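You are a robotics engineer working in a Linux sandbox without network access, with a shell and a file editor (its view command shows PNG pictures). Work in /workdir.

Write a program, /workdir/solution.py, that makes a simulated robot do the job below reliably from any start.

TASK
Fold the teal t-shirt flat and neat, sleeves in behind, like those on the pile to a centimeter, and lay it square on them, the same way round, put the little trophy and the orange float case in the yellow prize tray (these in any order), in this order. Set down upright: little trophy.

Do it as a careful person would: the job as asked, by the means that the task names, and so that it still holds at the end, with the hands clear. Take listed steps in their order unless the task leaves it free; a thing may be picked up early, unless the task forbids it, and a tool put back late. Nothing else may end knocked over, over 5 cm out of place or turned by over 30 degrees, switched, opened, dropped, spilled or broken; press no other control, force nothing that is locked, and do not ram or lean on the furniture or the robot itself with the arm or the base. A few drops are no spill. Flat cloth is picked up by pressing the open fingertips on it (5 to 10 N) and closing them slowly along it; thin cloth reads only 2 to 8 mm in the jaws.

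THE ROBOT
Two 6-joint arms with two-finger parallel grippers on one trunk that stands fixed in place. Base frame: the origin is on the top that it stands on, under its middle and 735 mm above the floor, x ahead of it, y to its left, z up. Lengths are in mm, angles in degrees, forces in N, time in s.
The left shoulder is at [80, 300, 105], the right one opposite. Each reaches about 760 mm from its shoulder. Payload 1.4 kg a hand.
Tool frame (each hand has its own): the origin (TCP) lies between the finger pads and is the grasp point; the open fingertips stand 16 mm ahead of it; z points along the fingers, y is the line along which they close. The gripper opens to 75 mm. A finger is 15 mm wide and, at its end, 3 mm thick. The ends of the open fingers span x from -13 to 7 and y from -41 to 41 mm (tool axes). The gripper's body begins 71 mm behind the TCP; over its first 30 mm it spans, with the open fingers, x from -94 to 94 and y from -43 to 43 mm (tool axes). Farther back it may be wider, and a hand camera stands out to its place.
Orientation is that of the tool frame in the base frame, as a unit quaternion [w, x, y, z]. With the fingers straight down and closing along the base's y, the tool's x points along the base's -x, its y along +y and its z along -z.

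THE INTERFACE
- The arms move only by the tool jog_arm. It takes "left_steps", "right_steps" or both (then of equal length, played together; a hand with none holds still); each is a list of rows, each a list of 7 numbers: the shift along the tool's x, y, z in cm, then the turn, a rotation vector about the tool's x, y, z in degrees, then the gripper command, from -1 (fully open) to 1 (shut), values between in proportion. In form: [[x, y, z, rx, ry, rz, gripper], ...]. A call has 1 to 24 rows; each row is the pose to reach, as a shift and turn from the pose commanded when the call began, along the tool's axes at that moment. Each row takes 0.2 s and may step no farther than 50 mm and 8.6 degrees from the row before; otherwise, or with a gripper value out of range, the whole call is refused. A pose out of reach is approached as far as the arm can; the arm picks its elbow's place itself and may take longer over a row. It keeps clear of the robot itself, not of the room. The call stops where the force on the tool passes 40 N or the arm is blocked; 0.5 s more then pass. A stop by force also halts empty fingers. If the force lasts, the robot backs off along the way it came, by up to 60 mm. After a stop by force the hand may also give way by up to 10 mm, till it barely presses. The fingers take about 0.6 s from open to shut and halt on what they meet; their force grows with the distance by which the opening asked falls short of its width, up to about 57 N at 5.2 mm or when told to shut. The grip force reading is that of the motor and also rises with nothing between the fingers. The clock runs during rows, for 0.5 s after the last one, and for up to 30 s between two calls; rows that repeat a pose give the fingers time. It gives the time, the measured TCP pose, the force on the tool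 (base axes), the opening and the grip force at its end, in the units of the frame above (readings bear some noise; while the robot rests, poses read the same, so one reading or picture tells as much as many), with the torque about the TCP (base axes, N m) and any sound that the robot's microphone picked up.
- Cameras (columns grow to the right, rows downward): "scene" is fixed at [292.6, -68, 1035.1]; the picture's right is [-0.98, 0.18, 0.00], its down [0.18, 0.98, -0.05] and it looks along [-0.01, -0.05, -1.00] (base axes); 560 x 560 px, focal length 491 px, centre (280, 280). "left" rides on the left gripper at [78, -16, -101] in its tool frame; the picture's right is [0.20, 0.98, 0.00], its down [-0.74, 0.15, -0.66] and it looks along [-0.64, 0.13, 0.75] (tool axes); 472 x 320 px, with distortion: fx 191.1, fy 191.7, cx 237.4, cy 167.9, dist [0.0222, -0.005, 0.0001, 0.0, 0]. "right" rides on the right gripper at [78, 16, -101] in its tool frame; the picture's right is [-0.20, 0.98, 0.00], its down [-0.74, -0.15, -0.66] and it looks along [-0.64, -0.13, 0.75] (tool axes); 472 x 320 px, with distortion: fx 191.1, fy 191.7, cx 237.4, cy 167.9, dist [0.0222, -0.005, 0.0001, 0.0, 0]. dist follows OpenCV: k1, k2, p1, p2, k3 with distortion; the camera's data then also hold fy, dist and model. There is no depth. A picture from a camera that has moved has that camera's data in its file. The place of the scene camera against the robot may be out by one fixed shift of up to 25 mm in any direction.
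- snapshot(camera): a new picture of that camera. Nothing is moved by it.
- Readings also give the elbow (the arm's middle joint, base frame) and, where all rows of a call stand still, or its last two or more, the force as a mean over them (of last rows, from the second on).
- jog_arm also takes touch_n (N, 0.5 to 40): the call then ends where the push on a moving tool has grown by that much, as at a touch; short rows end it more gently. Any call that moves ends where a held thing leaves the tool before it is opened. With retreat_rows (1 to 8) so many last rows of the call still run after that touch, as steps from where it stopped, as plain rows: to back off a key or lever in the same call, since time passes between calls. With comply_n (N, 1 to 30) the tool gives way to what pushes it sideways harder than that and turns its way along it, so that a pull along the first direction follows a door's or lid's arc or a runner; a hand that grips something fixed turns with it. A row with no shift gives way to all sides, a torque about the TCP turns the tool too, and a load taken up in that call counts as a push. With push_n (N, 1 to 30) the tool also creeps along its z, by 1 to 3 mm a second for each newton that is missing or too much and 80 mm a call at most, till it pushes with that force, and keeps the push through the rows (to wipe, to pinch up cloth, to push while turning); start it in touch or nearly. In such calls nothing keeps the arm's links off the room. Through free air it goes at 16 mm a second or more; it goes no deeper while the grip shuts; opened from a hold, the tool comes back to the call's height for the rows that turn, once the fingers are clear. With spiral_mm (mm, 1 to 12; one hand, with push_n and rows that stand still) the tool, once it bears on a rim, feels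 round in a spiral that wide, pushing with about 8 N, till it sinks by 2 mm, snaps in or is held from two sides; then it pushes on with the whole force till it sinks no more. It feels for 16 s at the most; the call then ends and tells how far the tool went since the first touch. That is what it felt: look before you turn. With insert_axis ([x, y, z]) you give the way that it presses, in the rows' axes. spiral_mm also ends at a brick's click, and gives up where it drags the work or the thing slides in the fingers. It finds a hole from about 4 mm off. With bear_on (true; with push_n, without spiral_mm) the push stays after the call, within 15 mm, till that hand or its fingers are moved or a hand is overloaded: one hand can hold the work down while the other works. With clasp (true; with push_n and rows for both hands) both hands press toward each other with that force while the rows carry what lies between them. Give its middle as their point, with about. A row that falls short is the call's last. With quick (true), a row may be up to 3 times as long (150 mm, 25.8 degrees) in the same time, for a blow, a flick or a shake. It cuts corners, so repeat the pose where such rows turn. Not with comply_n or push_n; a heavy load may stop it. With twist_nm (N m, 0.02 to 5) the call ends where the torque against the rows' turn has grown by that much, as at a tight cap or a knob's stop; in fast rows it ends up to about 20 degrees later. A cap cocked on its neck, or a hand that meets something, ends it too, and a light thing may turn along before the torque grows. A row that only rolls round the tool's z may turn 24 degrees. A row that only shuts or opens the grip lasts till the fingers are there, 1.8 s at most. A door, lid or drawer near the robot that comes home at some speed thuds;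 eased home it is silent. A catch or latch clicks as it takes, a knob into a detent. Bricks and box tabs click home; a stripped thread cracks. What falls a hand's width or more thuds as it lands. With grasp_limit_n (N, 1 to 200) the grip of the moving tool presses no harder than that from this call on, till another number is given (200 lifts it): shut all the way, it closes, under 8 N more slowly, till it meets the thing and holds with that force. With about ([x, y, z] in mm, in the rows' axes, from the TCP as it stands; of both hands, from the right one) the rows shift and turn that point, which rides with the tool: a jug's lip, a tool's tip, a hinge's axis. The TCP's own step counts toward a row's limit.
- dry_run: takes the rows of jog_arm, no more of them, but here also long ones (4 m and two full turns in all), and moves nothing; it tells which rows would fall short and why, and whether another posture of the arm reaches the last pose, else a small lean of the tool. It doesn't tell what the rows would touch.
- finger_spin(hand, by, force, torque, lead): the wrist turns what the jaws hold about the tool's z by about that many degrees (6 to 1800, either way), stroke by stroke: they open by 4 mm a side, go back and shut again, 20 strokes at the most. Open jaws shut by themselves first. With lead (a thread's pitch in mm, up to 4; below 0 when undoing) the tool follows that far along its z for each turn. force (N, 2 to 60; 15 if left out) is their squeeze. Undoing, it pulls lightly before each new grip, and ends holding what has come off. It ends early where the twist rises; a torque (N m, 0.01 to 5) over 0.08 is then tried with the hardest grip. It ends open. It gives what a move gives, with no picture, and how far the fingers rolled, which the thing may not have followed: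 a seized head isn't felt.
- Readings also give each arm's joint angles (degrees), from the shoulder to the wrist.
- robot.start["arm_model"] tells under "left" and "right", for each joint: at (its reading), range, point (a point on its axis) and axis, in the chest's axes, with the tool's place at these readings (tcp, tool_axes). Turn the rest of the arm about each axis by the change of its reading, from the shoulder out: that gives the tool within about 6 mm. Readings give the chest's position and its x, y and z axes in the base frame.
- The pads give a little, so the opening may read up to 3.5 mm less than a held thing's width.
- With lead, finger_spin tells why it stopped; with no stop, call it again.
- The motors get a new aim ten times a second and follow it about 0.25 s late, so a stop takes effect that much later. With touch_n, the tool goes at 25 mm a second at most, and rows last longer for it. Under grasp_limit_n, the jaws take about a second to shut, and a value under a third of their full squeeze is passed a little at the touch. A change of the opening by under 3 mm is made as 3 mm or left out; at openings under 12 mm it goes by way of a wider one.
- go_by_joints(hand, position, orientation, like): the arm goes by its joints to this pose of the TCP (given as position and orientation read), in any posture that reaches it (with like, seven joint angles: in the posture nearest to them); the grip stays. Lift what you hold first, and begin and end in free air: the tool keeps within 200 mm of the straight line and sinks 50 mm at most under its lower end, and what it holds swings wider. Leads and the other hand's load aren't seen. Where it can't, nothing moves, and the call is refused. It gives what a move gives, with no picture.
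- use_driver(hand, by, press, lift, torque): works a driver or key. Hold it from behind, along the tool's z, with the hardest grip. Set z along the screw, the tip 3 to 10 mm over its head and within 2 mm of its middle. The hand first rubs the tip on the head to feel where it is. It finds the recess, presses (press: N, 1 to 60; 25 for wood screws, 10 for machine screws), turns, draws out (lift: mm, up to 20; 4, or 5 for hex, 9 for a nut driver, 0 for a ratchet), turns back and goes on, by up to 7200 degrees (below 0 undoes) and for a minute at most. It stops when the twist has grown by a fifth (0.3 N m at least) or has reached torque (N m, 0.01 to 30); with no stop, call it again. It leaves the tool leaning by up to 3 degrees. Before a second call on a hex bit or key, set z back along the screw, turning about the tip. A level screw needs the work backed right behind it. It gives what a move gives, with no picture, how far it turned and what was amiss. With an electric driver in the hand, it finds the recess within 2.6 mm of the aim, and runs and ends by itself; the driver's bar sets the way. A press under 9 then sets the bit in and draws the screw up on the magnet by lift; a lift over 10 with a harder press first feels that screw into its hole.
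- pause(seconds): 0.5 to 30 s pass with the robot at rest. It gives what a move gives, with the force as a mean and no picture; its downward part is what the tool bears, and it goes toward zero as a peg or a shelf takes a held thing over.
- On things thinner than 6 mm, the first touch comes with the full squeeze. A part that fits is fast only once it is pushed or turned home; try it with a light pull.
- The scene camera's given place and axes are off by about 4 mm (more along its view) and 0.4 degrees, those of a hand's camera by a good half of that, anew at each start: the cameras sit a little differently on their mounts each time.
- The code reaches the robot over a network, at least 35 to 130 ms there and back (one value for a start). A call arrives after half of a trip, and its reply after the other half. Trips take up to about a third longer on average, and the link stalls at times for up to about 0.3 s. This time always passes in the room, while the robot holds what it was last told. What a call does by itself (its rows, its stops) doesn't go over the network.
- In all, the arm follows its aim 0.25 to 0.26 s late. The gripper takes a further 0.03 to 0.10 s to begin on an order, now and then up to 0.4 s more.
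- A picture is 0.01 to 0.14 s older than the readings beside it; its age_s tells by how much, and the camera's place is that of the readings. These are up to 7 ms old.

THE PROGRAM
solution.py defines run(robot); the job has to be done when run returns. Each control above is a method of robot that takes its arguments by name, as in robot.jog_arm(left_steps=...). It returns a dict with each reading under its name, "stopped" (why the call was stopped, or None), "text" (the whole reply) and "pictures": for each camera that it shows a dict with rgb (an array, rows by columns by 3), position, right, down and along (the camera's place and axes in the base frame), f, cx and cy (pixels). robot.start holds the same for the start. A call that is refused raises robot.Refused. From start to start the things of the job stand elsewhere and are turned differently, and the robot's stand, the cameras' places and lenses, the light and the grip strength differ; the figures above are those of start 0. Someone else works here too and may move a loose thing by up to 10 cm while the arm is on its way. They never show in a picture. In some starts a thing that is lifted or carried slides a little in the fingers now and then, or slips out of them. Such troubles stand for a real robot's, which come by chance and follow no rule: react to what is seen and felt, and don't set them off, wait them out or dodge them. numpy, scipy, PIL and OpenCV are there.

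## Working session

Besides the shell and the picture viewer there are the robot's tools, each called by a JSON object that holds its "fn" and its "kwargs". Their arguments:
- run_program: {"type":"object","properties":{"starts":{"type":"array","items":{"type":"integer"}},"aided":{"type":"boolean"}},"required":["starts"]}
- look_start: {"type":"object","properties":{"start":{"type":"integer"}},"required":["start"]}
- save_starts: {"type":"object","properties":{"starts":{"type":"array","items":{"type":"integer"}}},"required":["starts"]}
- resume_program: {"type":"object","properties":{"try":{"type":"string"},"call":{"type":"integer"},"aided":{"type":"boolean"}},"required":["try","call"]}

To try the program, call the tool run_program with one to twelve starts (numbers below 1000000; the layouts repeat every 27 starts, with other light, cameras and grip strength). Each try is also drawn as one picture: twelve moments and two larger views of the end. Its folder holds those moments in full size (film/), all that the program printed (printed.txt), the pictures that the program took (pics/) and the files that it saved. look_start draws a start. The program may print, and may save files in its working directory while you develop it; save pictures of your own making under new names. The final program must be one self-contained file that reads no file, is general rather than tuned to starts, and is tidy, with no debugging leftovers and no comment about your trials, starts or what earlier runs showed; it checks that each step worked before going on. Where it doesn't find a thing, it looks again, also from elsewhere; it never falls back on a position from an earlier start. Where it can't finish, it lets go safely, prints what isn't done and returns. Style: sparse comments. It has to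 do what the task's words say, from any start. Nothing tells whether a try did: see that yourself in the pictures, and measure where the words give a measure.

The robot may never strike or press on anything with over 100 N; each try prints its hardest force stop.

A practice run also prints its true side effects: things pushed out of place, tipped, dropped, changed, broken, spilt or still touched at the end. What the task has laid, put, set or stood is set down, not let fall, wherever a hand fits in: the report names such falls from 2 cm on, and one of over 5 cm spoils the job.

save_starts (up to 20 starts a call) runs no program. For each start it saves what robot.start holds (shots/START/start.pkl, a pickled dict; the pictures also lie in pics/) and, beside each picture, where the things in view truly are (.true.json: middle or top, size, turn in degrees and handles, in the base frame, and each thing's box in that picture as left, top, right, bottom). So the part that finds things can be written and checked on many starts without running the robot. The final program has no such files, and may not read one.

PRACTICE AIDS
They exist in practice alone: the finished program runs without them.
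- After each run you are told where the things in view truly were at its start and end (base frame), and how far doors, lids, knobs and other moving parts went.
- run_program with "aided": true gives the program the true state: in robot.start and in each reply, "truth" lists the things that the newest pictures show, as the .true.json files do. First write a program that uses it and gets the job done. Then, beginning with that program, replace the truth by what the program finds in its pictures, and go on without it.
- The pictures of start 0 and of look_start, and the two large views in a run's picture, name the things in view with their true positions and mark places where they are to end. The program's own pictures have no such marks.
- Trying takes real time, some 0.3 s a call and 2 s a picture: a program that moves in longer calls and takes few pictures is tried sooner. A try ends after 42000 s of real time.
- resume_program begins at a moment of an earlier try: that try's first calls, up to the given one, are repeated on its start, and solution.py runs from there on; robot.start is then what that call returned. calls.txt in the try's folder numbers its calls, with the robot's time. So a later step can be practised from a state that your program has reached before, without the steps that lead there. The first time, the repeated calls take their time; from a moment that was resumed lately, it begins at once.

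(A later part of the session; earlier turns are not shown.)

```bash
cd /workdir; cat dev/src/a_kin.py dev/src/c_bot.py
```

```text
import copy
from collections import namedtuple

import cv2
import numpy as np
from scipy.ndimage import map_coordinates
from scipy.optimize import least_squares
from scipy.spatial.transform import Rotation
from scipy.stats import theilslopes

X, Y, Z = np.eye(3)
FINGERS_DOWN = np.diag([-1.0, 1.0, -1.0])
TIP = np.array([0.0, 0.0, 16.0])
# Hulls in the tool frame: a shut finger, the gripper's body and its camera.
FINGER = np.array([(x, y, z) for xs, ys, z in (((-9, 9), (-3, 6), 19), ((-34, 16), (-2, 26), -50)) for x in xs for y in ys], float)
HAND = [np.array([(x, y, z) for x in xs for y in ys for z in zs], float)
        for xs, ys, zs in (((-48, 48), (-58, 58), (-175, -50)), ((40, 102), (-36, 36), (-135, -75)))]


class Trouble(Exception):
    """A step that could not be done."""


def rot(axis, deg):
    x, y, z = axis
    K = np.array([[0, -z, y], [z, 0, -x], [-y, x, 0]])
    a = np.radians(deg)
    return np.eye(3) + np.sin(a) * K + (1 - np.cos(a)) * K @ K


def turn(vector):
    angle = np.linalg.norm(vector)
    return rot(vector / angle, angle) if angle > 1e-9 else np.eye(3)


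def turn_vector(R):
    return np.degrees(Rotation.from_matrix(R).as_rotvec())


def tool_axes(heading, tilt=0.0, roll=0.0):
    """Fingers down, rolled about the vertical, then leaning by `tilt` toward `heading`."""
    return rot(Z, heading) @ rot(Y, -tilt) @ rot(Z, roll) @ FINGERS_DOWN


def from_quat(q):
    return Rotation.from_quat([q[1], q[2], q[3], q[0]]).as_matrix()


def to_quat(R):
    x, y, z, w = Rotation.from_matrix(R).as_quat()
    return [float(w), float(x), float(y), float(z)]


def bearing(v):
    return float(np.degrees(np.arctan2(v[1], v[0])))


def wrapped(deg, period=360.0):
    return (deg + period / 2) % period - period / 2


def with_z(xy, z):
    xy = np.asarray(xy, float)[..., :2]
    return np.concatenate([xy, np.broadcast_to(z, xy.shape[:-1])[..., None]], -1)


def placed(pose, uv):
    """Points of a flat thing's own frame in the base frame; pose is (x, y, yaw)."""
    return np.asarray(uv, float) @ rot(Z, pose[2])[:2, :2].T + pose[:2]


def local(pose, xy):
    return (np.asarray(xy, float)[..., :2] - pose[:2]) @ rot(Z, pose[2])[:2, :2]


class Arm:
    """One arm's kinematics, and how far its true hand and camera lie from their readings."""

    JOINTS = [0, 1, 3, 4, 5, 6]
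    STIFFNESS = np.array([80, 80, 80, 20, 15, 15])
    MASSES = [1.47, 0.98, 0.47, 0.4, 0.7]
    # Spread of the errors: joint offsets, sag per N m, the arm's stand, the camera's mount.
    SPREAD = np.r_[1, 1, 1.2, 3, 3, 3, 0.01, 0.08, 0.1, 0.25, 0.25, 0.3, [2.5] * 3, [0.35] * 3, [2.0] * 3, [0.25] * 3]
    USUAL = np.r_[[0] * 7, 0.03, 0.03, 0.4, 0.5, [0] * 13]

    def __init__(self, start, name):
        model, chest = start['arm_model'][name], np.array(start['chest position'])
        self.name = name
        self.side = 1 if name == 'left' else -1
        self.at = np.array(model['at'])[self.JOINTS]
        self.range = np.array(model['range'])[self.JOINTS]
        self.points = np.array(model['point'])[self.JOINTS] + chest
        axes = np.array(model['axis'])[self.JOINTS]
        self.axes = axes / np.linalg.norm(axes, axis=1)[:, None]
        self.tcp = np.array(model['tcp']) + chest
        self.R = Rotation.from_matrix(np.array(model['tool_axes']).T).as_matrix()
        self.base = self.points[0, :2]
        self.errors = self.USUAL.copy()

    def distance(self, point):
        return np.linalg.norm(point[:2] - self.base)

    def forward(self, q):
        R, t = np.eye(3), np.zeros(3)
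        points, axes = [], []
        for p, a, d in zip(self.points, self.axes, q - self.at):
            points.append(R @ p + t)
            axes.append(R @ a)
            Q = rot(a, d)
            t = R @ (p - Q @ p) + t
            R = R @ Q
        return R @ self.tcp + t, R @ self.R, np.array(points), np.array(axes)

    def inverse(self, p, R, q=None, margin=0.0):
        """Joint angles for a TCP pose, and whether they reach it."""
        if q is None:
            heading = bearing(p[:2] - self.base)
            roll = wrapped(bearing(R[:2, 1]) - 90 - heading)
            q = np.array([heading * self.axes[0, 2], 45, 75, 50, 90, np.clip(roll * self.side, -110, 110)])
        for _ in range(50):
            pc, Rc, points, axes = self.forward(q)
            miss = np.r_[p - pc, 3.5 * turn_vector(R @ Rc.T)]
            if np.linalg.norm(miss) < 0.1:
                return q, True
            J = np.vstack([np.radians(np.cross(axes, pc - points).T), 3.5 * axes.T])
            step = J.T @ np.linalg.solve(J @ J.T + 0.02 * np.eye(6), miss)
            step *= min(1, 20 / np.abs(step).max())
            moved = np.clip(q + step, self.range[:, 0] + margin, self.range[:, 1] - margin)
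            if np.abs(moved - q).max() < 0.003:
                break
            q = moved
        return q, False

    def error_basis(self, q, point):
        """How each error shifts (mm) and turns (degrees) a point that rides on the tool."""
        tcp, R, points, axes = self.forward(q)
        centres = np.array([(points[1] + points[2]) / 2, (points[2] + points[3]) / 2, points[4], points[5],
                            tcp - R @ [35, 0, 95]])
        weights = np.outer(self.MASSES, [0, 0, -9.81e-3])
        torque = np.array([np.cross(centres[k:] - points[j], weights[k:]).sum(0) @ axes[j]
                           for j, k in enumerate([0, 0, 1, 2, 3, 4])])
        J = np.vstack([np.radians(np.cross(axes, point - points).T), axes.T])
        stand = np.eye(6)
        stand[:3, 3:] = np.radians(np.cross(np.eye(3), point - points[0]).T)
        return np.hstack([J, J * torque, stand, np.kron(np.eye(2), R)])

    def tool_error(self, q, tcp):
        return self.error_basis(q, tcp)[:, :18] @ self.errors[:18]

    def command_for(self, tip, R, q=None, margin=2.0, press=0.0):
        """The pose to ask for, and its joint angles, so that the fingertips truly get to (tip, R) and press down there."""
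        true = tip - R @ TIP
        q, _ = self.inverse(true, R, q)
        e = self.tool_error(q, true)
        p, Rc = true - e[:3], turn(-e[3:]) @ R
        q, reached = self.inverse(p, Rc, q, margin)
        if reached and press:
            _, _, points, axes = self.forward(q)
            q = q - np.degrees(press * np.cross(axes, tip - points)[:, 2] / 1000 / self.STIFFNESS)
            q = np.clip(q, self.range[:, 0] + 0.5, self.range[:, 1] - 0.5)
            p, Rc, _, _ = self.forward(q)
        return (p, Rc, q) if reached else None

    def reaches(self, tip, R, margin=4.0, bend=52.0):
        """A nearly straight elbow follows badly, so it has to keep some bend."""
        asked = self.command_for(np.asarray(tip, float), R, margin=margin)
        return asked is not None and asked[2][2] >= bend

    def cramped(self, tip, R):
        """Whether the hand or its camera would come too near the arm's own foot."""
        return self.distance(tip + R @ [78, -16 * self.side, -117]) < 80 or self.distance(tip - 120 * R[:, 2]) < 115


class Aim(namedtuple('Aim', 'tip R gap press')):
    """Where the fingertips are to be, the tool's axes, the opening and the downward push."""

    def but(self, **changes):
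        return self._replace(**changes)

    def shifted(self, by, **changes):
        return self._replace(tip=self.tip + by, **changes)

    def toward(self, other, share):
        tip, gap, press = (a + (b - a) * share for a, b in zip((self.tip, self.gap, self.press), (other.tip, other.gap, other.press)))
        return Aim(tip, turn(turn_vector(other.R @ self.R.T) * share) @ self.R, gap, press)

    def rows_to(self, other, step, angle):
        return max(1, int(np.ceil(max(np.linalg.norm(other.tip - self.tip) / step, np.linalg.norm(turn_vector(other.R @ self.R.T)) / angle))))


def tilted(arm, tip, R, deg):
    outward = with_z(tip[:2] - arm.base, 0)
    return rot(np.cross(outward / np.linalg.norm(outward), Z), deg) @ R


def within_reach(arm, tip, R, margin=3.0):
    """The axes R, leaning outward as little as it takes to reach `tip`."""
    if arm.reaches(tip, R, margin):
        return R
    for high in range(6, 67, 6):
        if arm.reaches(tip, tilted(arm, tip, R, high), margin):
            low = high - 6
            for _ in range(4):
                middle = (low + high) / 2
                low, high = (low, middle) if arm.reaches(tip, tilted(arm, tip, R, middle), margin) else (middle, high)
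            return tilted(arm, tip, R, high)
    raise Trouble(f'the {arm.name} hand cannot reach {np.round(tip)}')


def upright(arm, tip, closing=None, roll=0.0, tilt=0.0):
    """The most upright axes that reach `tip`; `closing` is the bearing along which the fingers close."""
    heading = bearing(tip[:2] - arm.base)
    if closing is not None:
        roll = wrapped(closing - 90 - heading, 180)
    return within_reach(arm, tip, tool_axes(heading, tilt, roll), 4.0)


def leaning(arm, tip, closing, least=0):
    """Axes that close level along a bearing and lean outward no more than it takes to reach `tip`."""
    heading = bearing(tip[:2] - arm.base)
    heading += wrapped(closing - 90 - heading, 180)
    for tilt in range(least, 46, 2):
        if arm.reaches(tip, tool_axes(heading, tilt)):
            return tool_axes(heading, tilt)
    return upright(arm, tip)


class Bot:
    """The robot, moved by where its fingertips truly are to go."""

    def __init__(self, robot):
        self.robot = robot
        self.read = robot.start
        self.left, self.right = Arm(robot.start, 'left'), Arm(robot.start, 'right')
        self.arms = self.left, self.right
        self.scene_error = np.zeros(6)
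        for arm in self.arms:
            self.adopt(arm, 75.0)

    def joints(self, arm):
        return np.array(self.read[arm.name + '_joint angles'])[Arm.JOINTS]

    def opening(self, arm):
        return self.read[arm.name + '_finger_gap']

    def reading(self, arm):
        return np.array(self.read[arm.name + '_position']), from_quat(self.read[arm.name + '_orientation'])

    def where(self, arm):
        p, R = self.reading(arm)
        e = arm.tool_error(self.joints(arm), p)
        R = turn(e[3:]) @ R
        return p + e[:3] + R @ TIP, R

    def adopt(self, arm, gap):
        arm.asked = (*self.reading(arm), self.joints(arm))
        arm.aim, arm.trim = Aim(*self.where(arm), gap, 0.0), np.zeros(3)

    def travel(self, arm, tip, R):
        """A move through free air; it also sets the commanded pose anew."""
        tip = np.asarray(tip, float)
        R = within_reach(arm, tip, R)
        asked = arm.command_for(tip, R)
        like = np.zeros(7)
        like[Arm.JOINTS] = asked[2]
        try:
            self.read = self.robot.go_by_joints(hand=arm.name, position=asked[0].tolist(), orientation=to_quat(asked[1]), like=like.tolist())
        except self.robot.Refused:
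            arm.trim = np.zeros(3)
            return self.move({arm: [Aim(tip, R, arm.aim.gap, 0.0)]})
        arm.asked, arm.aim, arm.trim = asked, Aim(tip, R, arm.aim.gap, 0.0), np.zeros(3)
        self.check([arm])

    def plan(self, arm, asked, last, aim, count, pace):
        """Rows from one aim to the next; None where they would be too long."""
        rows = []
        for k in range(1, count + 1):
            row = last.toward(aim, k / count)
            tip, before = row.tip + arm.trim, asked
            asked = arm.command_for(tip, within_reach(arm, tip, row.R), asked[2], 1.0, row.press)
            if asked is None:
                raise Trouble(f'the {arm.name} hand cannot reach {np.round(tip)}')
            if np.linalg.norm(asked[0] - before[0]) > 49 * pace or np.linalg.norm(turn_vector(asked[1] @ before[1].T)) > 8.3 * pace:
                return None
            rows.append((asked, row))
        return rows

    def move(self, ways, step=40.0, **options):
        """Takes one arm or both through their lists of aims, in step."""
        plans = {arm: [(arm.asked, arm.aim)] for arm in ways}
        pace = 3 if options.get('quick') else 1
        for aims in zip(*ways.values()):
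            least = max(plans[arm][-1][1].rows_to(aim, step * pace, 7.5 * pace) for arm, aim in zip(ways, aims))
            for count in range(least, least + 12):
                legs = [self.plan(arm, *plans[arm][-1], aim, count, pace) for arm, aim in zip(ways, aims)]
                if all(legs):
                    break
            else:
                raise Trouble('no smooth way was found for a move')
            for arm, leg in zip(ways, legs):
                plans[arm] += leg
        count = min(len(plan) for plan in plans.values())
        for part in np.array_split(np.arange(1, count), -(-(count - 1) // 24)):
            for arm, plan in plans.items():
                p0, R0, _ = arm.asked
                options[arm.name + '_steps'] = [
                    [*(R0.T @ (p - p0) / 10).tolist(), *turn_vector(R0.T @ R).tolist(), float(np.clip(1 - row.gap / 37.5, -1, 1))]
                    for (p, R, _), row in (plan[k] for k in part)]
            self.read = self.robot.jog_arm(**options)
            for arm, plan in plans.items():
                arm.asked, arm.aim = plan[part[-1]]
            self.check(plans)

    def check(self, arms):
        if self.read['stopped'] or 'out of reach' in self.read['text']:
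            for arm in arms:
                self.adopt(arm, arm.aim.gap)
            raise Trouble('a move was cut short: ' + (self.read['stopped'] or 'out of reach'))

    def trim(self, arms):
        """Takes up the sideways lag of the joints for the coming moves, and tells how large it was."""
        worst = 0.0
        for arm in arms:
            miss = with_z(self.where(arm)[0] - arm.aim.tip, 0)
            arm.trim = arm.trim - 0.8 * miss
            worst = max(worst, np.linalg.norm(miss))
        return worst

    def park(self, *arms):
        for arm in arms:
            self.travel(arm, [185, 485 * arm.side, 205], tool_axes(55 * arm.side, 30))

    def snapshot(self, camera):
        return View(self.robot.snapshot(camera=camera)['pictures'][camera])

    def hide_fingers(self, view, arm, tcp, R):
        for side in (1, -1):
            view.hide((FINGER + [0, self.opening(arm) / 2, 0]) * [1, side, 1] @ R.T + tcp)

    def scene(self):
        view = self.snapshot('scene').moved(self.scene_error)
        for arm in self.arms:
            tcp, R, joints, _ = arm.forward(self.joints(arm))
            for point in np.vstack([np.linspace(joints[k], joints[k + 1], 12) for k in (1, 2, 3, 4)]):
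                radius = 48 * view.f[0] / (view.pos[2] - point[2])
                cv2.circle(view.free, np.round(view.project(point)).astype(int).tolist(), int(radius), 0, -1)
            tip, R = self.where(arm)
            for part in HAND:
                view.hide((part - TIP) @ R.T + tip)
            self.hide_fingers(view, arm, tip - R @ TIP, R)
        return view

    def raw_look(self, arm):
        view = self.snapshot(arm.name)
        view.free[235:] = 0
        self.hide_fingers(view, arm, *self.reading(arm))
        return view

    def look(self, arm):
        view = self.raw_look(arm)
        return view.moved(arm.error_basis(self.joints(arm), view.pos) @ arm.errors)


def calibrate(bot):
    """Learns the errors of the cameras and arms from the open shirt, and gives its pose."""
    bot.park(*bot.arms)
    bot.scene_error, shirt = calibrate_scene(bot.scene())
    for arm in bot.arms:
        shots = []
        for u, v, z, tilt, roll in [(170, 190, 95, 0, 0), (150, 150, 75, 0, -50), (130, 60, 70, 0, 0), (110, 0, 60, 0, 60),
                                    (130, -40, 60, 10, -50), (200, 80, 120, 15, 0), (270, 20, 50, 20, -30),
                                    (260, 110, 50, 0, 40), (330, 130, 70, 30, 0), (230, 170, 95, 5, -20)]:
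            tip = with_z(placed(shirt, [u, v * arm.side]), z)
            R = upright(arm, tip, roll=roll * arm.side, tilt=tilt)
            if R[2, 2] < -0.75:
                bot.travel(arm, tip, R)
                shots.append((bot.raw_look(arm), bot.joints(arm)))
        bot.park(arm)
        if calibrate_arm(arm, shots, shirt) < 120:
            raise Trouble(f'the {arm.name} camera saw too little of the t-shirt')
    return shirt
```

```bash
cd /workdir; cat dev/src/e_fold.py dev/src/f_stack.py
```

```text
EDGE, NORMAL = edge_points(OUTLINE, 6)
SLEEVE_TIP, HEM_CORNER = HALF[8], HALF[11]
HALF_STRIP, FOLD_Z = 91.5, (5, 8)
P = dict(apex=(95, 48), endz=(22, 24), lines=(100, 103, 92, 96), pull=1, end=474, top=66, lean=35, lift=135, along=6, slack=14, press=3, roll=80, corner=(17, 30))  #D

# Where the open fingers come down, their axes and opening, their way while closing, and the way farther into the cloth.
Pinch = namedtuple('Pinch', 'xy R gap shift deeper')


def hover(bot, aims):
    """Brings the fingertips exactly over their places on the cloth."""
    for arm, aim in aims.items():
        if np.linalg.norm(arm.aim.tip - aim.tip) > 60:
            bot.travel(arm, aim.tip + 65 * Z, aim.R)
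    for height in (34, 22, 17):
        bot.move({arm: [aim.shifted(height * Z)] for arm, aim in aims.items()})
        if bot.trim(aims) < 2 and height < 30:
            break


def touch_down(bot, aims):
    hover(bot, aims)
    bot.move({arm: [aim.shifted(6 * Z), aim.but(press=2.5)] for arm, aim in aims.items()})
    for arm in aims:
        arm.aim = arm.aim.but(tip=with_z(arm.aim.tip, bot.where(arm)[0][2]))


def rise(bot, arms, height=55):
    bot.move({arm: [arm.aim.shifted(z * Z, press=0) for z in (2, 18, height)] for arm in arms})


def slide(bot, pose, goal, spots, z):
    """Presses lightly on the cloth at each arm's spot and slides it to the goal."""
    aims, ways = {}, {}
    for arm, uv in spots.items():
        for farther in range(0, 100, 10):
            a, b = (with_z(placed(at, np.add(uv, [farther, 0])), z) for at in (pose, goal))
            far = max((a, b), key=arm.distance)
            aims[arm] = Aim(a, upright(arm, far + 20 * Z, roll=-0.6 * bearing(far[:2] - arm.base) * (uv[0] < 150)), 30, 0)
            if not any(arm.cramped(tip, aims[arm].R) for tip in (a, b)):
                break
        ways[arm] = (b - a) * (1 + 7 / (np.linalg.norm(b - a) + 3))
    touch_down(bot, aims)
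    bot.move({arm: [arm.aim.but(press=3.5), arm.aim.shifted(way, press=3.5)] for arm, way in ways.items()}, step=20)
    rise(bot, spots)
    bot.park(*spots)


def shut_along(bot, shifts, press):
    k = int(max(arm.aim.gap for arm in shifts) / 7)
    bot.move({arm: [arm.aim.shifted(with_z(shift, 0) * i / k, gap=arm.aim.gap * (1 - i / k), press=press) for i in [*range(k + 1), k]]
              for arm, shift in shifts.items()})


def pinch(bot, pinches, z=0.0, least=0.8):
    """Pinches up the cloth with each hand, and tells where its two fingertips came down."""
    touched, left = {}, pinches
    for attempt in range(4):
        touch_down(bot, {arm: Aim(with_z(p.xy + 5 * attempt * p.deeper, z), p.R, p.gap, 0) for arm, p in left.items()})
        for arm, p in left.items():
            tip, R = bot.where(arm)
            touched[arm] = tip[:2] + np.outer([1, -1], R[:2, 1]) * p.gap / 2
        shut_along(bot, {arm: p.shift for arm, p in left.items()}, 6 + attempt)
        log('gaps', [bot.opening(a) for a in left])  #D
        left = {arm: p for arm, p in left.items() if bot.opening(arm) < least}
        if not left:
            return touched
        for arm in left: peek(bot, arm, 'miss')  #D
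        bot.move({arm: [arm.aim.shifted(3 * Z, gap=p.gap, press=0), arm.aim.shifted(25 * Z, gap=p.gap, press=0)] for arm, p in left.items()})
    raise Trouble('the cloth could not be pinched up')


def check_held(bot, arms):
    if any(bot.opening(arm) < 0.4 for arm in arms):
        raise Trouble('the cloth slipped out of the fingers')


def let_go(bot, ways, gap):
    """Opens the hands and draws them out along their ways, which strokes the pinched cloth flat."""
    bot.move({arm: [arm.aim.shifted(with_z(way * share, z), gap=gap) for share, z in ((0, 1), (0, 2), (1, 7), (1, 25), (1, 60))]
              for arm, way in ways.items()}, step=30)
    views = [bot.look(arm) for arm in ways]
    bot.park(*ways)
    return views


class Shirt:
    """The t-shirt on the table: its pose, and those of its edges that lie still."""

    def __init__(self, pose):
        self.pose, self.points, self.normals = pose, EDGE, NORMAL
        self.half = {1: None, -1: None}

    def track(self, view, guess=None, least=0.25):
        guess = self.pose if guess is None else guess
        self.pose, share = fit_pose([view], guess, self.points, self.normals, 3)
        log('track', self.pose, round(share, 2))  #D
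        if FAKE: self.pose, share = np.array(guess, float), 1  #D
        if share < least:
            raise Trouble('the t-shirt does not lie as it should')

    def lift_side(self, side):
        keep = self.points[:, 1] * side < 60
        self.points, self.normals = self.points[keep], self.normals[keep]

    def add_fold(self, views, side):
        us = np.arange(20.0, 426, 6)
        vs = side_line(views, self.pose, us, side * (HALF_STRIP + 4), FOLD_Z, 30)
        if FAKE: vs = us * 0 + side * 92  #D
        seen = np.isfinite(vs)
        log('fold', side, vs[::6])  #D
        if seen.mean() < 0.5:
            raise Trouble('a side did not fold in')
        self.points = np.vstack([self.points, np.c_[us, vs][seen]])
        self.normals = np.vstack([self.normals, np.tile([0, side], (seen.sum(), 1))])
        self.half[side] = side * np.interp(np.arange(437), us[seen], vs[seen])


def folding_place(bot, shirt, side, things):
    """Where both hands reach a side of the t-shirt best, with the cloth clear of all else, and what that costs."""
    arm, other = bot.arms[::side]
    edge = shirt.points[::2]
    best = np.inf, None
    for x in range(60, 140, 5):
        for y in range(-100, 101, 5):
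            goal = np.array([x, y, 0.0])
            gap = clearance(placed(goal, edge), things)
            cost = (0.5 * max(0, other.distance(placed(goal, [424, 154 * side])) - 595) + 0.03 * np.linalg.norm(goal[:2] - shirt.pose[:2])
                    + max(0, 145 - arm.distance(placed(goal, SLEEVE_TIP * [1, side]))) + 2.5 * max(0, 14 - gap) + 0.05 * abs(y))
            if cost < best[0]:
                best = cost, goal
    return best


def fold_side(bot, shirt, side):
    """Lays one side with its sleeve over the back: the near hand takes the sleeve, the far one the hem."""
    arm, other = bot.arms[::side]

    def spot(u, v):
        return placed(shirt.pose, [u, v * side])

    out, corner = unit(shirt.pose[2] + 103 * side), unit(shirt.pose[2] + 45 * side)
    inset, gap = P['corner'] if side > 0 else (17, 30)
    sleeve, hem = spot(*SLEEVE_TIP) - 9 * out, spot(*HEM_CORNER) - inset * corner
    touched = pinch(bot, {other: Pinch(hem, upright(other, with_z(hem, 10), tilt=38), gap, np.zeros(2), -corner),
                          arm: Pinch(sleeve, upright(arm, with_z(sleeve, 20), closing=bearing(out)), 28, -14 * out, -out)})
    grips = {hand: min(local(shirt.pose, tips) * [1, side], key=lambda uv: uv[1]) for hand, tips in touched.items()}
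    starts = {hand: hand.aim.but(press=0) for hand in grips}
    begins = {hand: local(shirt.pose, hand.aim.tip) * [1, side] for hand in grips}
    second = shirt.half[-side] is not None
    ends = {arm: 2 * P['lines'][second] - grips[arm][1], other: 2 * P['lines'][2 + (side > 0)] - grips[other][1]}
    log('grips', grips[arm], grips[other])  #D
    shirt.lift_side(side)

    def at(hand, t):
        """The hands rise and sink about as far as they advance, so that the cloth isn't pulled along the table."""
        (u, v), start, k = begins[hand], starts[hand], hand is other
        share = max(0, t - 0.18) / 0.82 if k else t
        gone, left = (v - ends[hand]) * share, (v - ends[hand]) * (1 - share)
        z = min(start.tip[2] + 3 + 8 * min(1, 6 * t) + gone, P['apex'][k], P['endz'][k] + 0.9 * left)
        tip = with_z(spot(u, v - gone), z)
        if k:
            return Aim(tip, rot(start.R[:, 2], (P['roll'] if side > 0 else 80) * side * share) @ start.R, 0, 0)
        return Aim(tip, tilted(arm, tip, rot(Z, -26 * side * t) @ start.R, 30 * min(1, t / 0.75)), 0, 0)

    for part in (range(6), range(6, 11), range(11, 15), range(15, 17)):
        bot.move({hand: [at(hand, k / 16) for k in part] for hand in grips}, step=45)
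        check_held(bot, grips)
        view = bot.scene()
        shirt.track(view, least=0.1)
    for attempt in range(3):
        us = np.arange(20.0, 426, 6)
        views = [view, bot.look(other)]
        wide = side * side_line(views, shirt.pose, us, side * (HALF_STRIP + 8), FOLD_Z, 22) - HALF_STRIP
        keep(view, 'S_held'); keep(views[1], other.name[0] + '_held')  #D
        log('held', wide[::6] + HALF_STRIP, np.array([local(shirt.pose, bot.where(h)[0])[1] * side for h in (arm, other)]), np.array([*ends.values()]))  #D
        excess = {hand: np.nanmedian(wide[near]) if np.isfinite(wide[near]).sum() > 3 else 0.0
                  for hand, near in ((arm, us < 170), (other, (us > 310) & (us < 410)))}
        if attempt == 2 or max(excess.values()) < 2.5 or not P['pull']:
            break
        for hand in grips:
            ends[hand] -= np.clip(2 * excess[hand], 0, 20)
        bot.move({hand: [at(hand, 1).shifted(5 * Z), at(hand, 1)] for hand in grips})
        view = bot.scene()
        shirt.track(view, least=0.1)
    bot.move({hand: [hand.aim.shifted(-7 * Z)] for hand in grips})
    views = let_go(bot, {hand: 12 * unit(shirt.pose[2] - 90 * side) for hand in (other, arm)}, 18)
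    view = bot.scene()
    show(bot, 'flap', view); keep(views[0], other.name[0] + '_flap')  #D
    shirt.track(view)
    shirt.add_fold([view, views[0]], side)
    return view


def fold_in_half(bot, shirt, view):
    """Draws the shoulders low over the strip to its hem, so that the sleeves end inside and the front on top."""
    yaw, pinches, corners = shirt.pose[2], {}, {}
    for arm in bot.arms:
        vs = np.arange(8.0, 76, 3)
        off = end_line([view], shirt.pose, -2, vs * arm.side, -1, 3, 30) - np.interp(vs, HALF[:6, 1], HALF[:6, 0])
        vs = arm.side * side_line([view], shirt.pose, np.arange(20.0, 50, 3), HALF_STRIP * arm.side, FOLD_Z, 30)
        if FAKE: off, vs = np.zeros(9), np.full(9, 91)  #D
        if min(np.isfinite(off).sum(), np.isfinite(vs).sum()) < 3:
            raise Trouble('a shoulder of the t-shirt was not seen')
        corners[arm] = np.array([9 + np.nanmedian(off), arm.side * np.nanmedian(vs)])
        out = unit(yaw + 132 * arm.side)
        pinches[arm] = Pinch(placed(shirt.pose, corners[arm]) - 10 * out, tool_axes(yaw - 138 * arm.side, P['lean']), 38, -19 * out, -out)
    touched = pinch(bot, pinches, z=3, least=1.0)
    grips = {arm: max(local(shirt.pose, tips), key=lambda uv: uv[0]) for arm, tips in touched.items()}
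    starts = {arm: local(shirt.pose, arm.aim.tip) for arm in grips}
    shoulders = np.mean([*corners.values()], 0)
    us = np.arange(240, 390)
    middle = np.polyval(np.polyfit(us, (shirt.half[1] - shirt.half[-1])[us] / 2, 1), 400)
    log('corners', *corners.values(), 'grips', *grips.values(), 'middle', middle)  #D

    def at(arm, share, z):
        u, v = starts[arm]
        u += (P['end'] + 2 * (shoulders[0] - 9) - grips[arm][0] - u) * share
        v += 7 * arm.side * min(1, 4 * share) + (middle - shoulders[1]) * share
        return Aim(with_z(placed(shirt.pose, [u, v]), z), tool_axes(yaw - (138 - 96 * share) * arm.side, P['lean']), 0, 0)

    top = P['top']
    bot.move({arm: [at(arm, *point) for point in ((0, 12), (0.05, 30), (0.22, top - 15), (0.46, top - 5), (0.7, top), (0.89, top))] for arm in grips})
    check_held(bot, grips)
    bot.trim(grips)
    bot.move({arm: [at(arm, *point) for point in ((0.95, top - 10), (0.99, 40), (1, 20))] for arm in grips})
    show(bot, 'halfheld'); state('halfheld', shirt.pose)  #D
    let_go(bot, {arm: 22 * unit(yaw + 48 * arm.side) for arm in grips}, 22)
    show(bot, 'half'); state('half', shirt.pose)  #D
    return np.r_[placed(shirt.pose, [361 + shoulders[0] - 9, middle]), yaw + 180]


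def fold(bot, pose, things):
    """Folds the t-shirt on the table, and tells about where the packet lies."""
    shirt = Shirt(pose)
    first = min((1, -1), key=lambda side: folding_place(bot, shirt, side, things)[0])
    for side in (first, -first):
        cost, goal = folding_place(bot, shirt, side, things)
        log('goal', goal, cost)  #D
        arm, other = bot.arms[::side]
        spots = {arm: (50, 125 * side), other: (50, -125 * side)} if side == first else {other: (70, -60 * side), arm: (330, -60 * side)}
        if np.linalg.norm(goal[:2] - shirt.pose[:2]) > 6:
            slide(bot, shirt.pose, goal, spots, 0 if side == first else 4)
            shirt.track(bot.scene(), goal)
        view = fold_side(bot, shirt, side)
    return fold_in_half(bot, shirt, view)


PACKET_Z = 6, 14


def shove(bot, arm, pose, goal, z=7.0, force=4.0):
    """Presses the open fingers on the packet's middle and slides and turns it to the goal."""
    a, b = with_z(pose, z), with_z(goal, z)
    angle, length = wrapped(goal[2] - pose[2]), np.linalg.norm(b - a)
    # The packet lags behind the hand, in its turn less so while it also slides.
    angle += np.clip(2 * angle, -6, 6) * (1 - 0.8 * min(1, length / 80)) + 0.06 * angle
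    b = b + (b - a) * 9 / (length + 4)
    first, last = (bearing(p[:2] - arm.base) for p in (a, b))
    R = rot(Z, (first + last - angle) / 2) @ FINGERS_DOWN
    R = within_reach(arm, max((a, b), key=arm.distance) + 12 * Z, R)
    bot.travel(arm, a + 90 * Z, R)
    bot.move({arm: [Aim(a + 45 * Z, R, 70, 0)]})
    bot.trim([arm])
    bot.move({arm: [Aim(a + 10 * Z, R, 70, 0), Aim(a, R, 70, force - 1)]}, step=15)
    level = bot.where(arm)[0][2]
    log('shove', arm.name, pose, goal, 'level', level, 'tilt', np.degrees(np.arccos(-R[2, 2])))  #D
    count = int(max(abs(angle) / 7.5, np.linalg.norm(b - a) / 22)) + 1
    bot.move({arm: [Aim(with_z(a + (b - a) * t, level), rot(Z, angle * t) @ R, 70, force) for t in np.linspace(0, 1, count + 1)]})
    rise(bot, [arm], 80)
    bot.park(arm)


def packet_on_table(bot, guess, closely=True):
    """The packet's pose and size, and the pictures of it."""
    views = [bot.scene()]
    keep(views[0], 'S_packet')  #D
    if FAKE: return np.array(guess), np.array([224, 186]), packet_views(bot, guess, 25)  #D
    score, pose = spot_packet(views, guess, 10, 160, 30)
    log('spot', pose, score)  #D
    if score < 0.85 or closely:
        views += packet_views(bot, pose if score > 0.85 else guess, 25)
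        score, pose = spot_packet(views, guess, 10, 160, 30)
    if score < 0.5:
        raise Trouble('the folded t-shirt was not found')
    pose, size = measure_packet(views, pose, PACKET_Z)
    log('packet', pose, size, score); state('packet', pose)  #D
    return pose, size, views


def bring_beside(bot, pose, pile, things):
    """Turns the packet the same way round as the pile and slides it to the pile's right."""
    def move_to(goal, closely):
        shove(bot, min(bot.arms, key=lambda arm: max(arm.distance(pose), arm.distance(goal))), pose, goal)
        return packet_on_table(bot, goal, closely)

    beside = np.r_[placed(pile, [0, -235]), pile[2]]
    spots = np.stack(np.meshgrid(np.arange(220, 380, 10.0), np.arange(-80, 160, 10.0)), -1).reshape(-1, 2)
    room = min(spots, key=lambda xy: 10 * max(0, 170 - clearance(xy, things)) + 0.2 * np.linalg.norm(xy - beside[:2])
               + max(0, min(arm.distance(xy) for arm in bot.arms) - 360))
    pose, size, views = move_to(np.r_[room, pose[2]], False)
    for _ in range(7):
        angle, off = wrapped(beside[2] - pose[2]), local(beside, pose)
        if abs(angle) < 3 and abs(off[0]) < 6 and abs(off[1]) < 15:
            break
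        pose, size, views = move_to(beside, True) if abs(angle) < 25 else move_to(np.r_[room, beside[2]], False)
    if abs(wrapped(beside[2] - pose[2])) > 10 or np.linalg.norm(local(beside, pose)) > 30:
        raise Trouble('the folded t-shirt could not be brought to the pile')
    return pose, size, views


def edge_axes(yaw, lean):
    """Closing across the packet, with the fingers leaning toward its middle."""
    return rot(Z, yaw - 90) @ rot(Y, -lean) @ rot(Z, 90) @ FINGERS_DOWN


def draw_onto_pile(bot, pose, size, pile):
    """Takes the packet by its left edge, lifts that edge over the pile and draws the rest after it."""
    arm, left = bot.left, unit(pose[2] + 90)
    bite, along = 26, P['along']
    edge = placed(pose, [along, size[1] / 2])
    v0, v1, top = local(pile, edge)[1] - bite, size[1] / 2 - bite + P['slack'], P['lift']
    way = [with_z(placed(pile, [along, v]), z) for v, z in
           ((v0, 40), (v0 + 15, 100), (v0 + 55, top), (-30, top + 5), (v1 - 55, top), (v1 - 24, 25 + 0.6 * top), (v1 - 8, 75), (v1, 56))]
    R = within_reach(arm, with_z(edge, 20), edge_axes(pose[2], 20))
    for attempt in range(3):
        xy = edge - (bite + 5 * attempt - 19) * left
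        bot.travel(arm, with_z(xy, 90), R)
        for z in (60, 46):
            bot.move({arm: [Aim(with_z(xy, z), R, 38, 0)]})
            bot.trim([arm])
        bot.move({arm: [Aim(with_z(xy, 14), R, 38, 0), Aim(with_z(xy, 5), R, 38, 3)]}, step=15)
        arm.aim = arm.aim.but(tip=with_z(xy, bot.where(arm)[0][2]))
        log('edge down', local(pose, bot.where(arm)[0]), arm.aim.tip[2])  #D
        shut_along(bot, {arm: -19 * left}, 6)
        peek(bot, arm, 'edge'); show(bot, 'edge'); log('gap', bot.opening(arm), local(pose, bot.where(arm)[0])); state('edge', pose)  #D
        if bot.opening(arm) > 3:
            break
        bot.move({arm: [arm.aim.shifted(3 * Z, gap=38, press=0), arm.aim.shifted(70 * Z, gap=38, press=0)]})
    else:
        raise Trouble('the folded t-shirt could not be gripped')
    aims = [Aim(tip, edge_axes(pile[2], 30) if k else R, 0, 0) for k, tip in enumerate(way)]
    bot.move({arm: aims[:5]}, step=25)
    check_held(bot, [arm])
    peek(bot, arm, 'over'); state('over', pile)  #D
    bot.trim([arm])
    bot.move({arm: aims[5:]}, step=25)
    peek(bot, arm, 'laid'); log('laid', local(pile, bot.where(arm)[0])); state('laid', pile)  #D
    let_go(bot, {arm: 30 * unit(pile[2] + 90)}, 24)


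def stack(bot, pose, pile, things):
    pose, size, views = bring_beside(bot, pose, pile, things)
    fish = find_print(views, np.r_[placed(pose, [45, 0]), pose[2]], 22)
    draw_onto_pile(bot, pose, size, pile)
    for attempt in range(3):
        views = packet_views(bot, pile, 70)
        seen = find_print(views, np.r_[placed(pile, [45, 0]), pile[2]], 64)
        state('onpile', pile)  #D
        if fish is None or seen is None:
            raise Trouble('the print was not seen')
        now = np.r_[placed(seen, local(fish, pose)), seen[2] + pose[2] - fish[2]]
        log('on pile', local(pile, now), now[2] - pile[2], 'fish in packet', local(pose, fish), fish[2] - pose[2])  #D
        try: log('union', *(lambda p, s: (local(pile, p), p[2] - pile[2], s))(*measure_packet(views, pile, (20, 50))))  #D
        except Trouble: pass  #D
        if attempt == 2 or np.abs(local(pile, now)).max() < 3 and abs(now[2] - pile[2]) < 2:
            break
        shove(bot, bot.left, now, pile, 50, P['press'])
```

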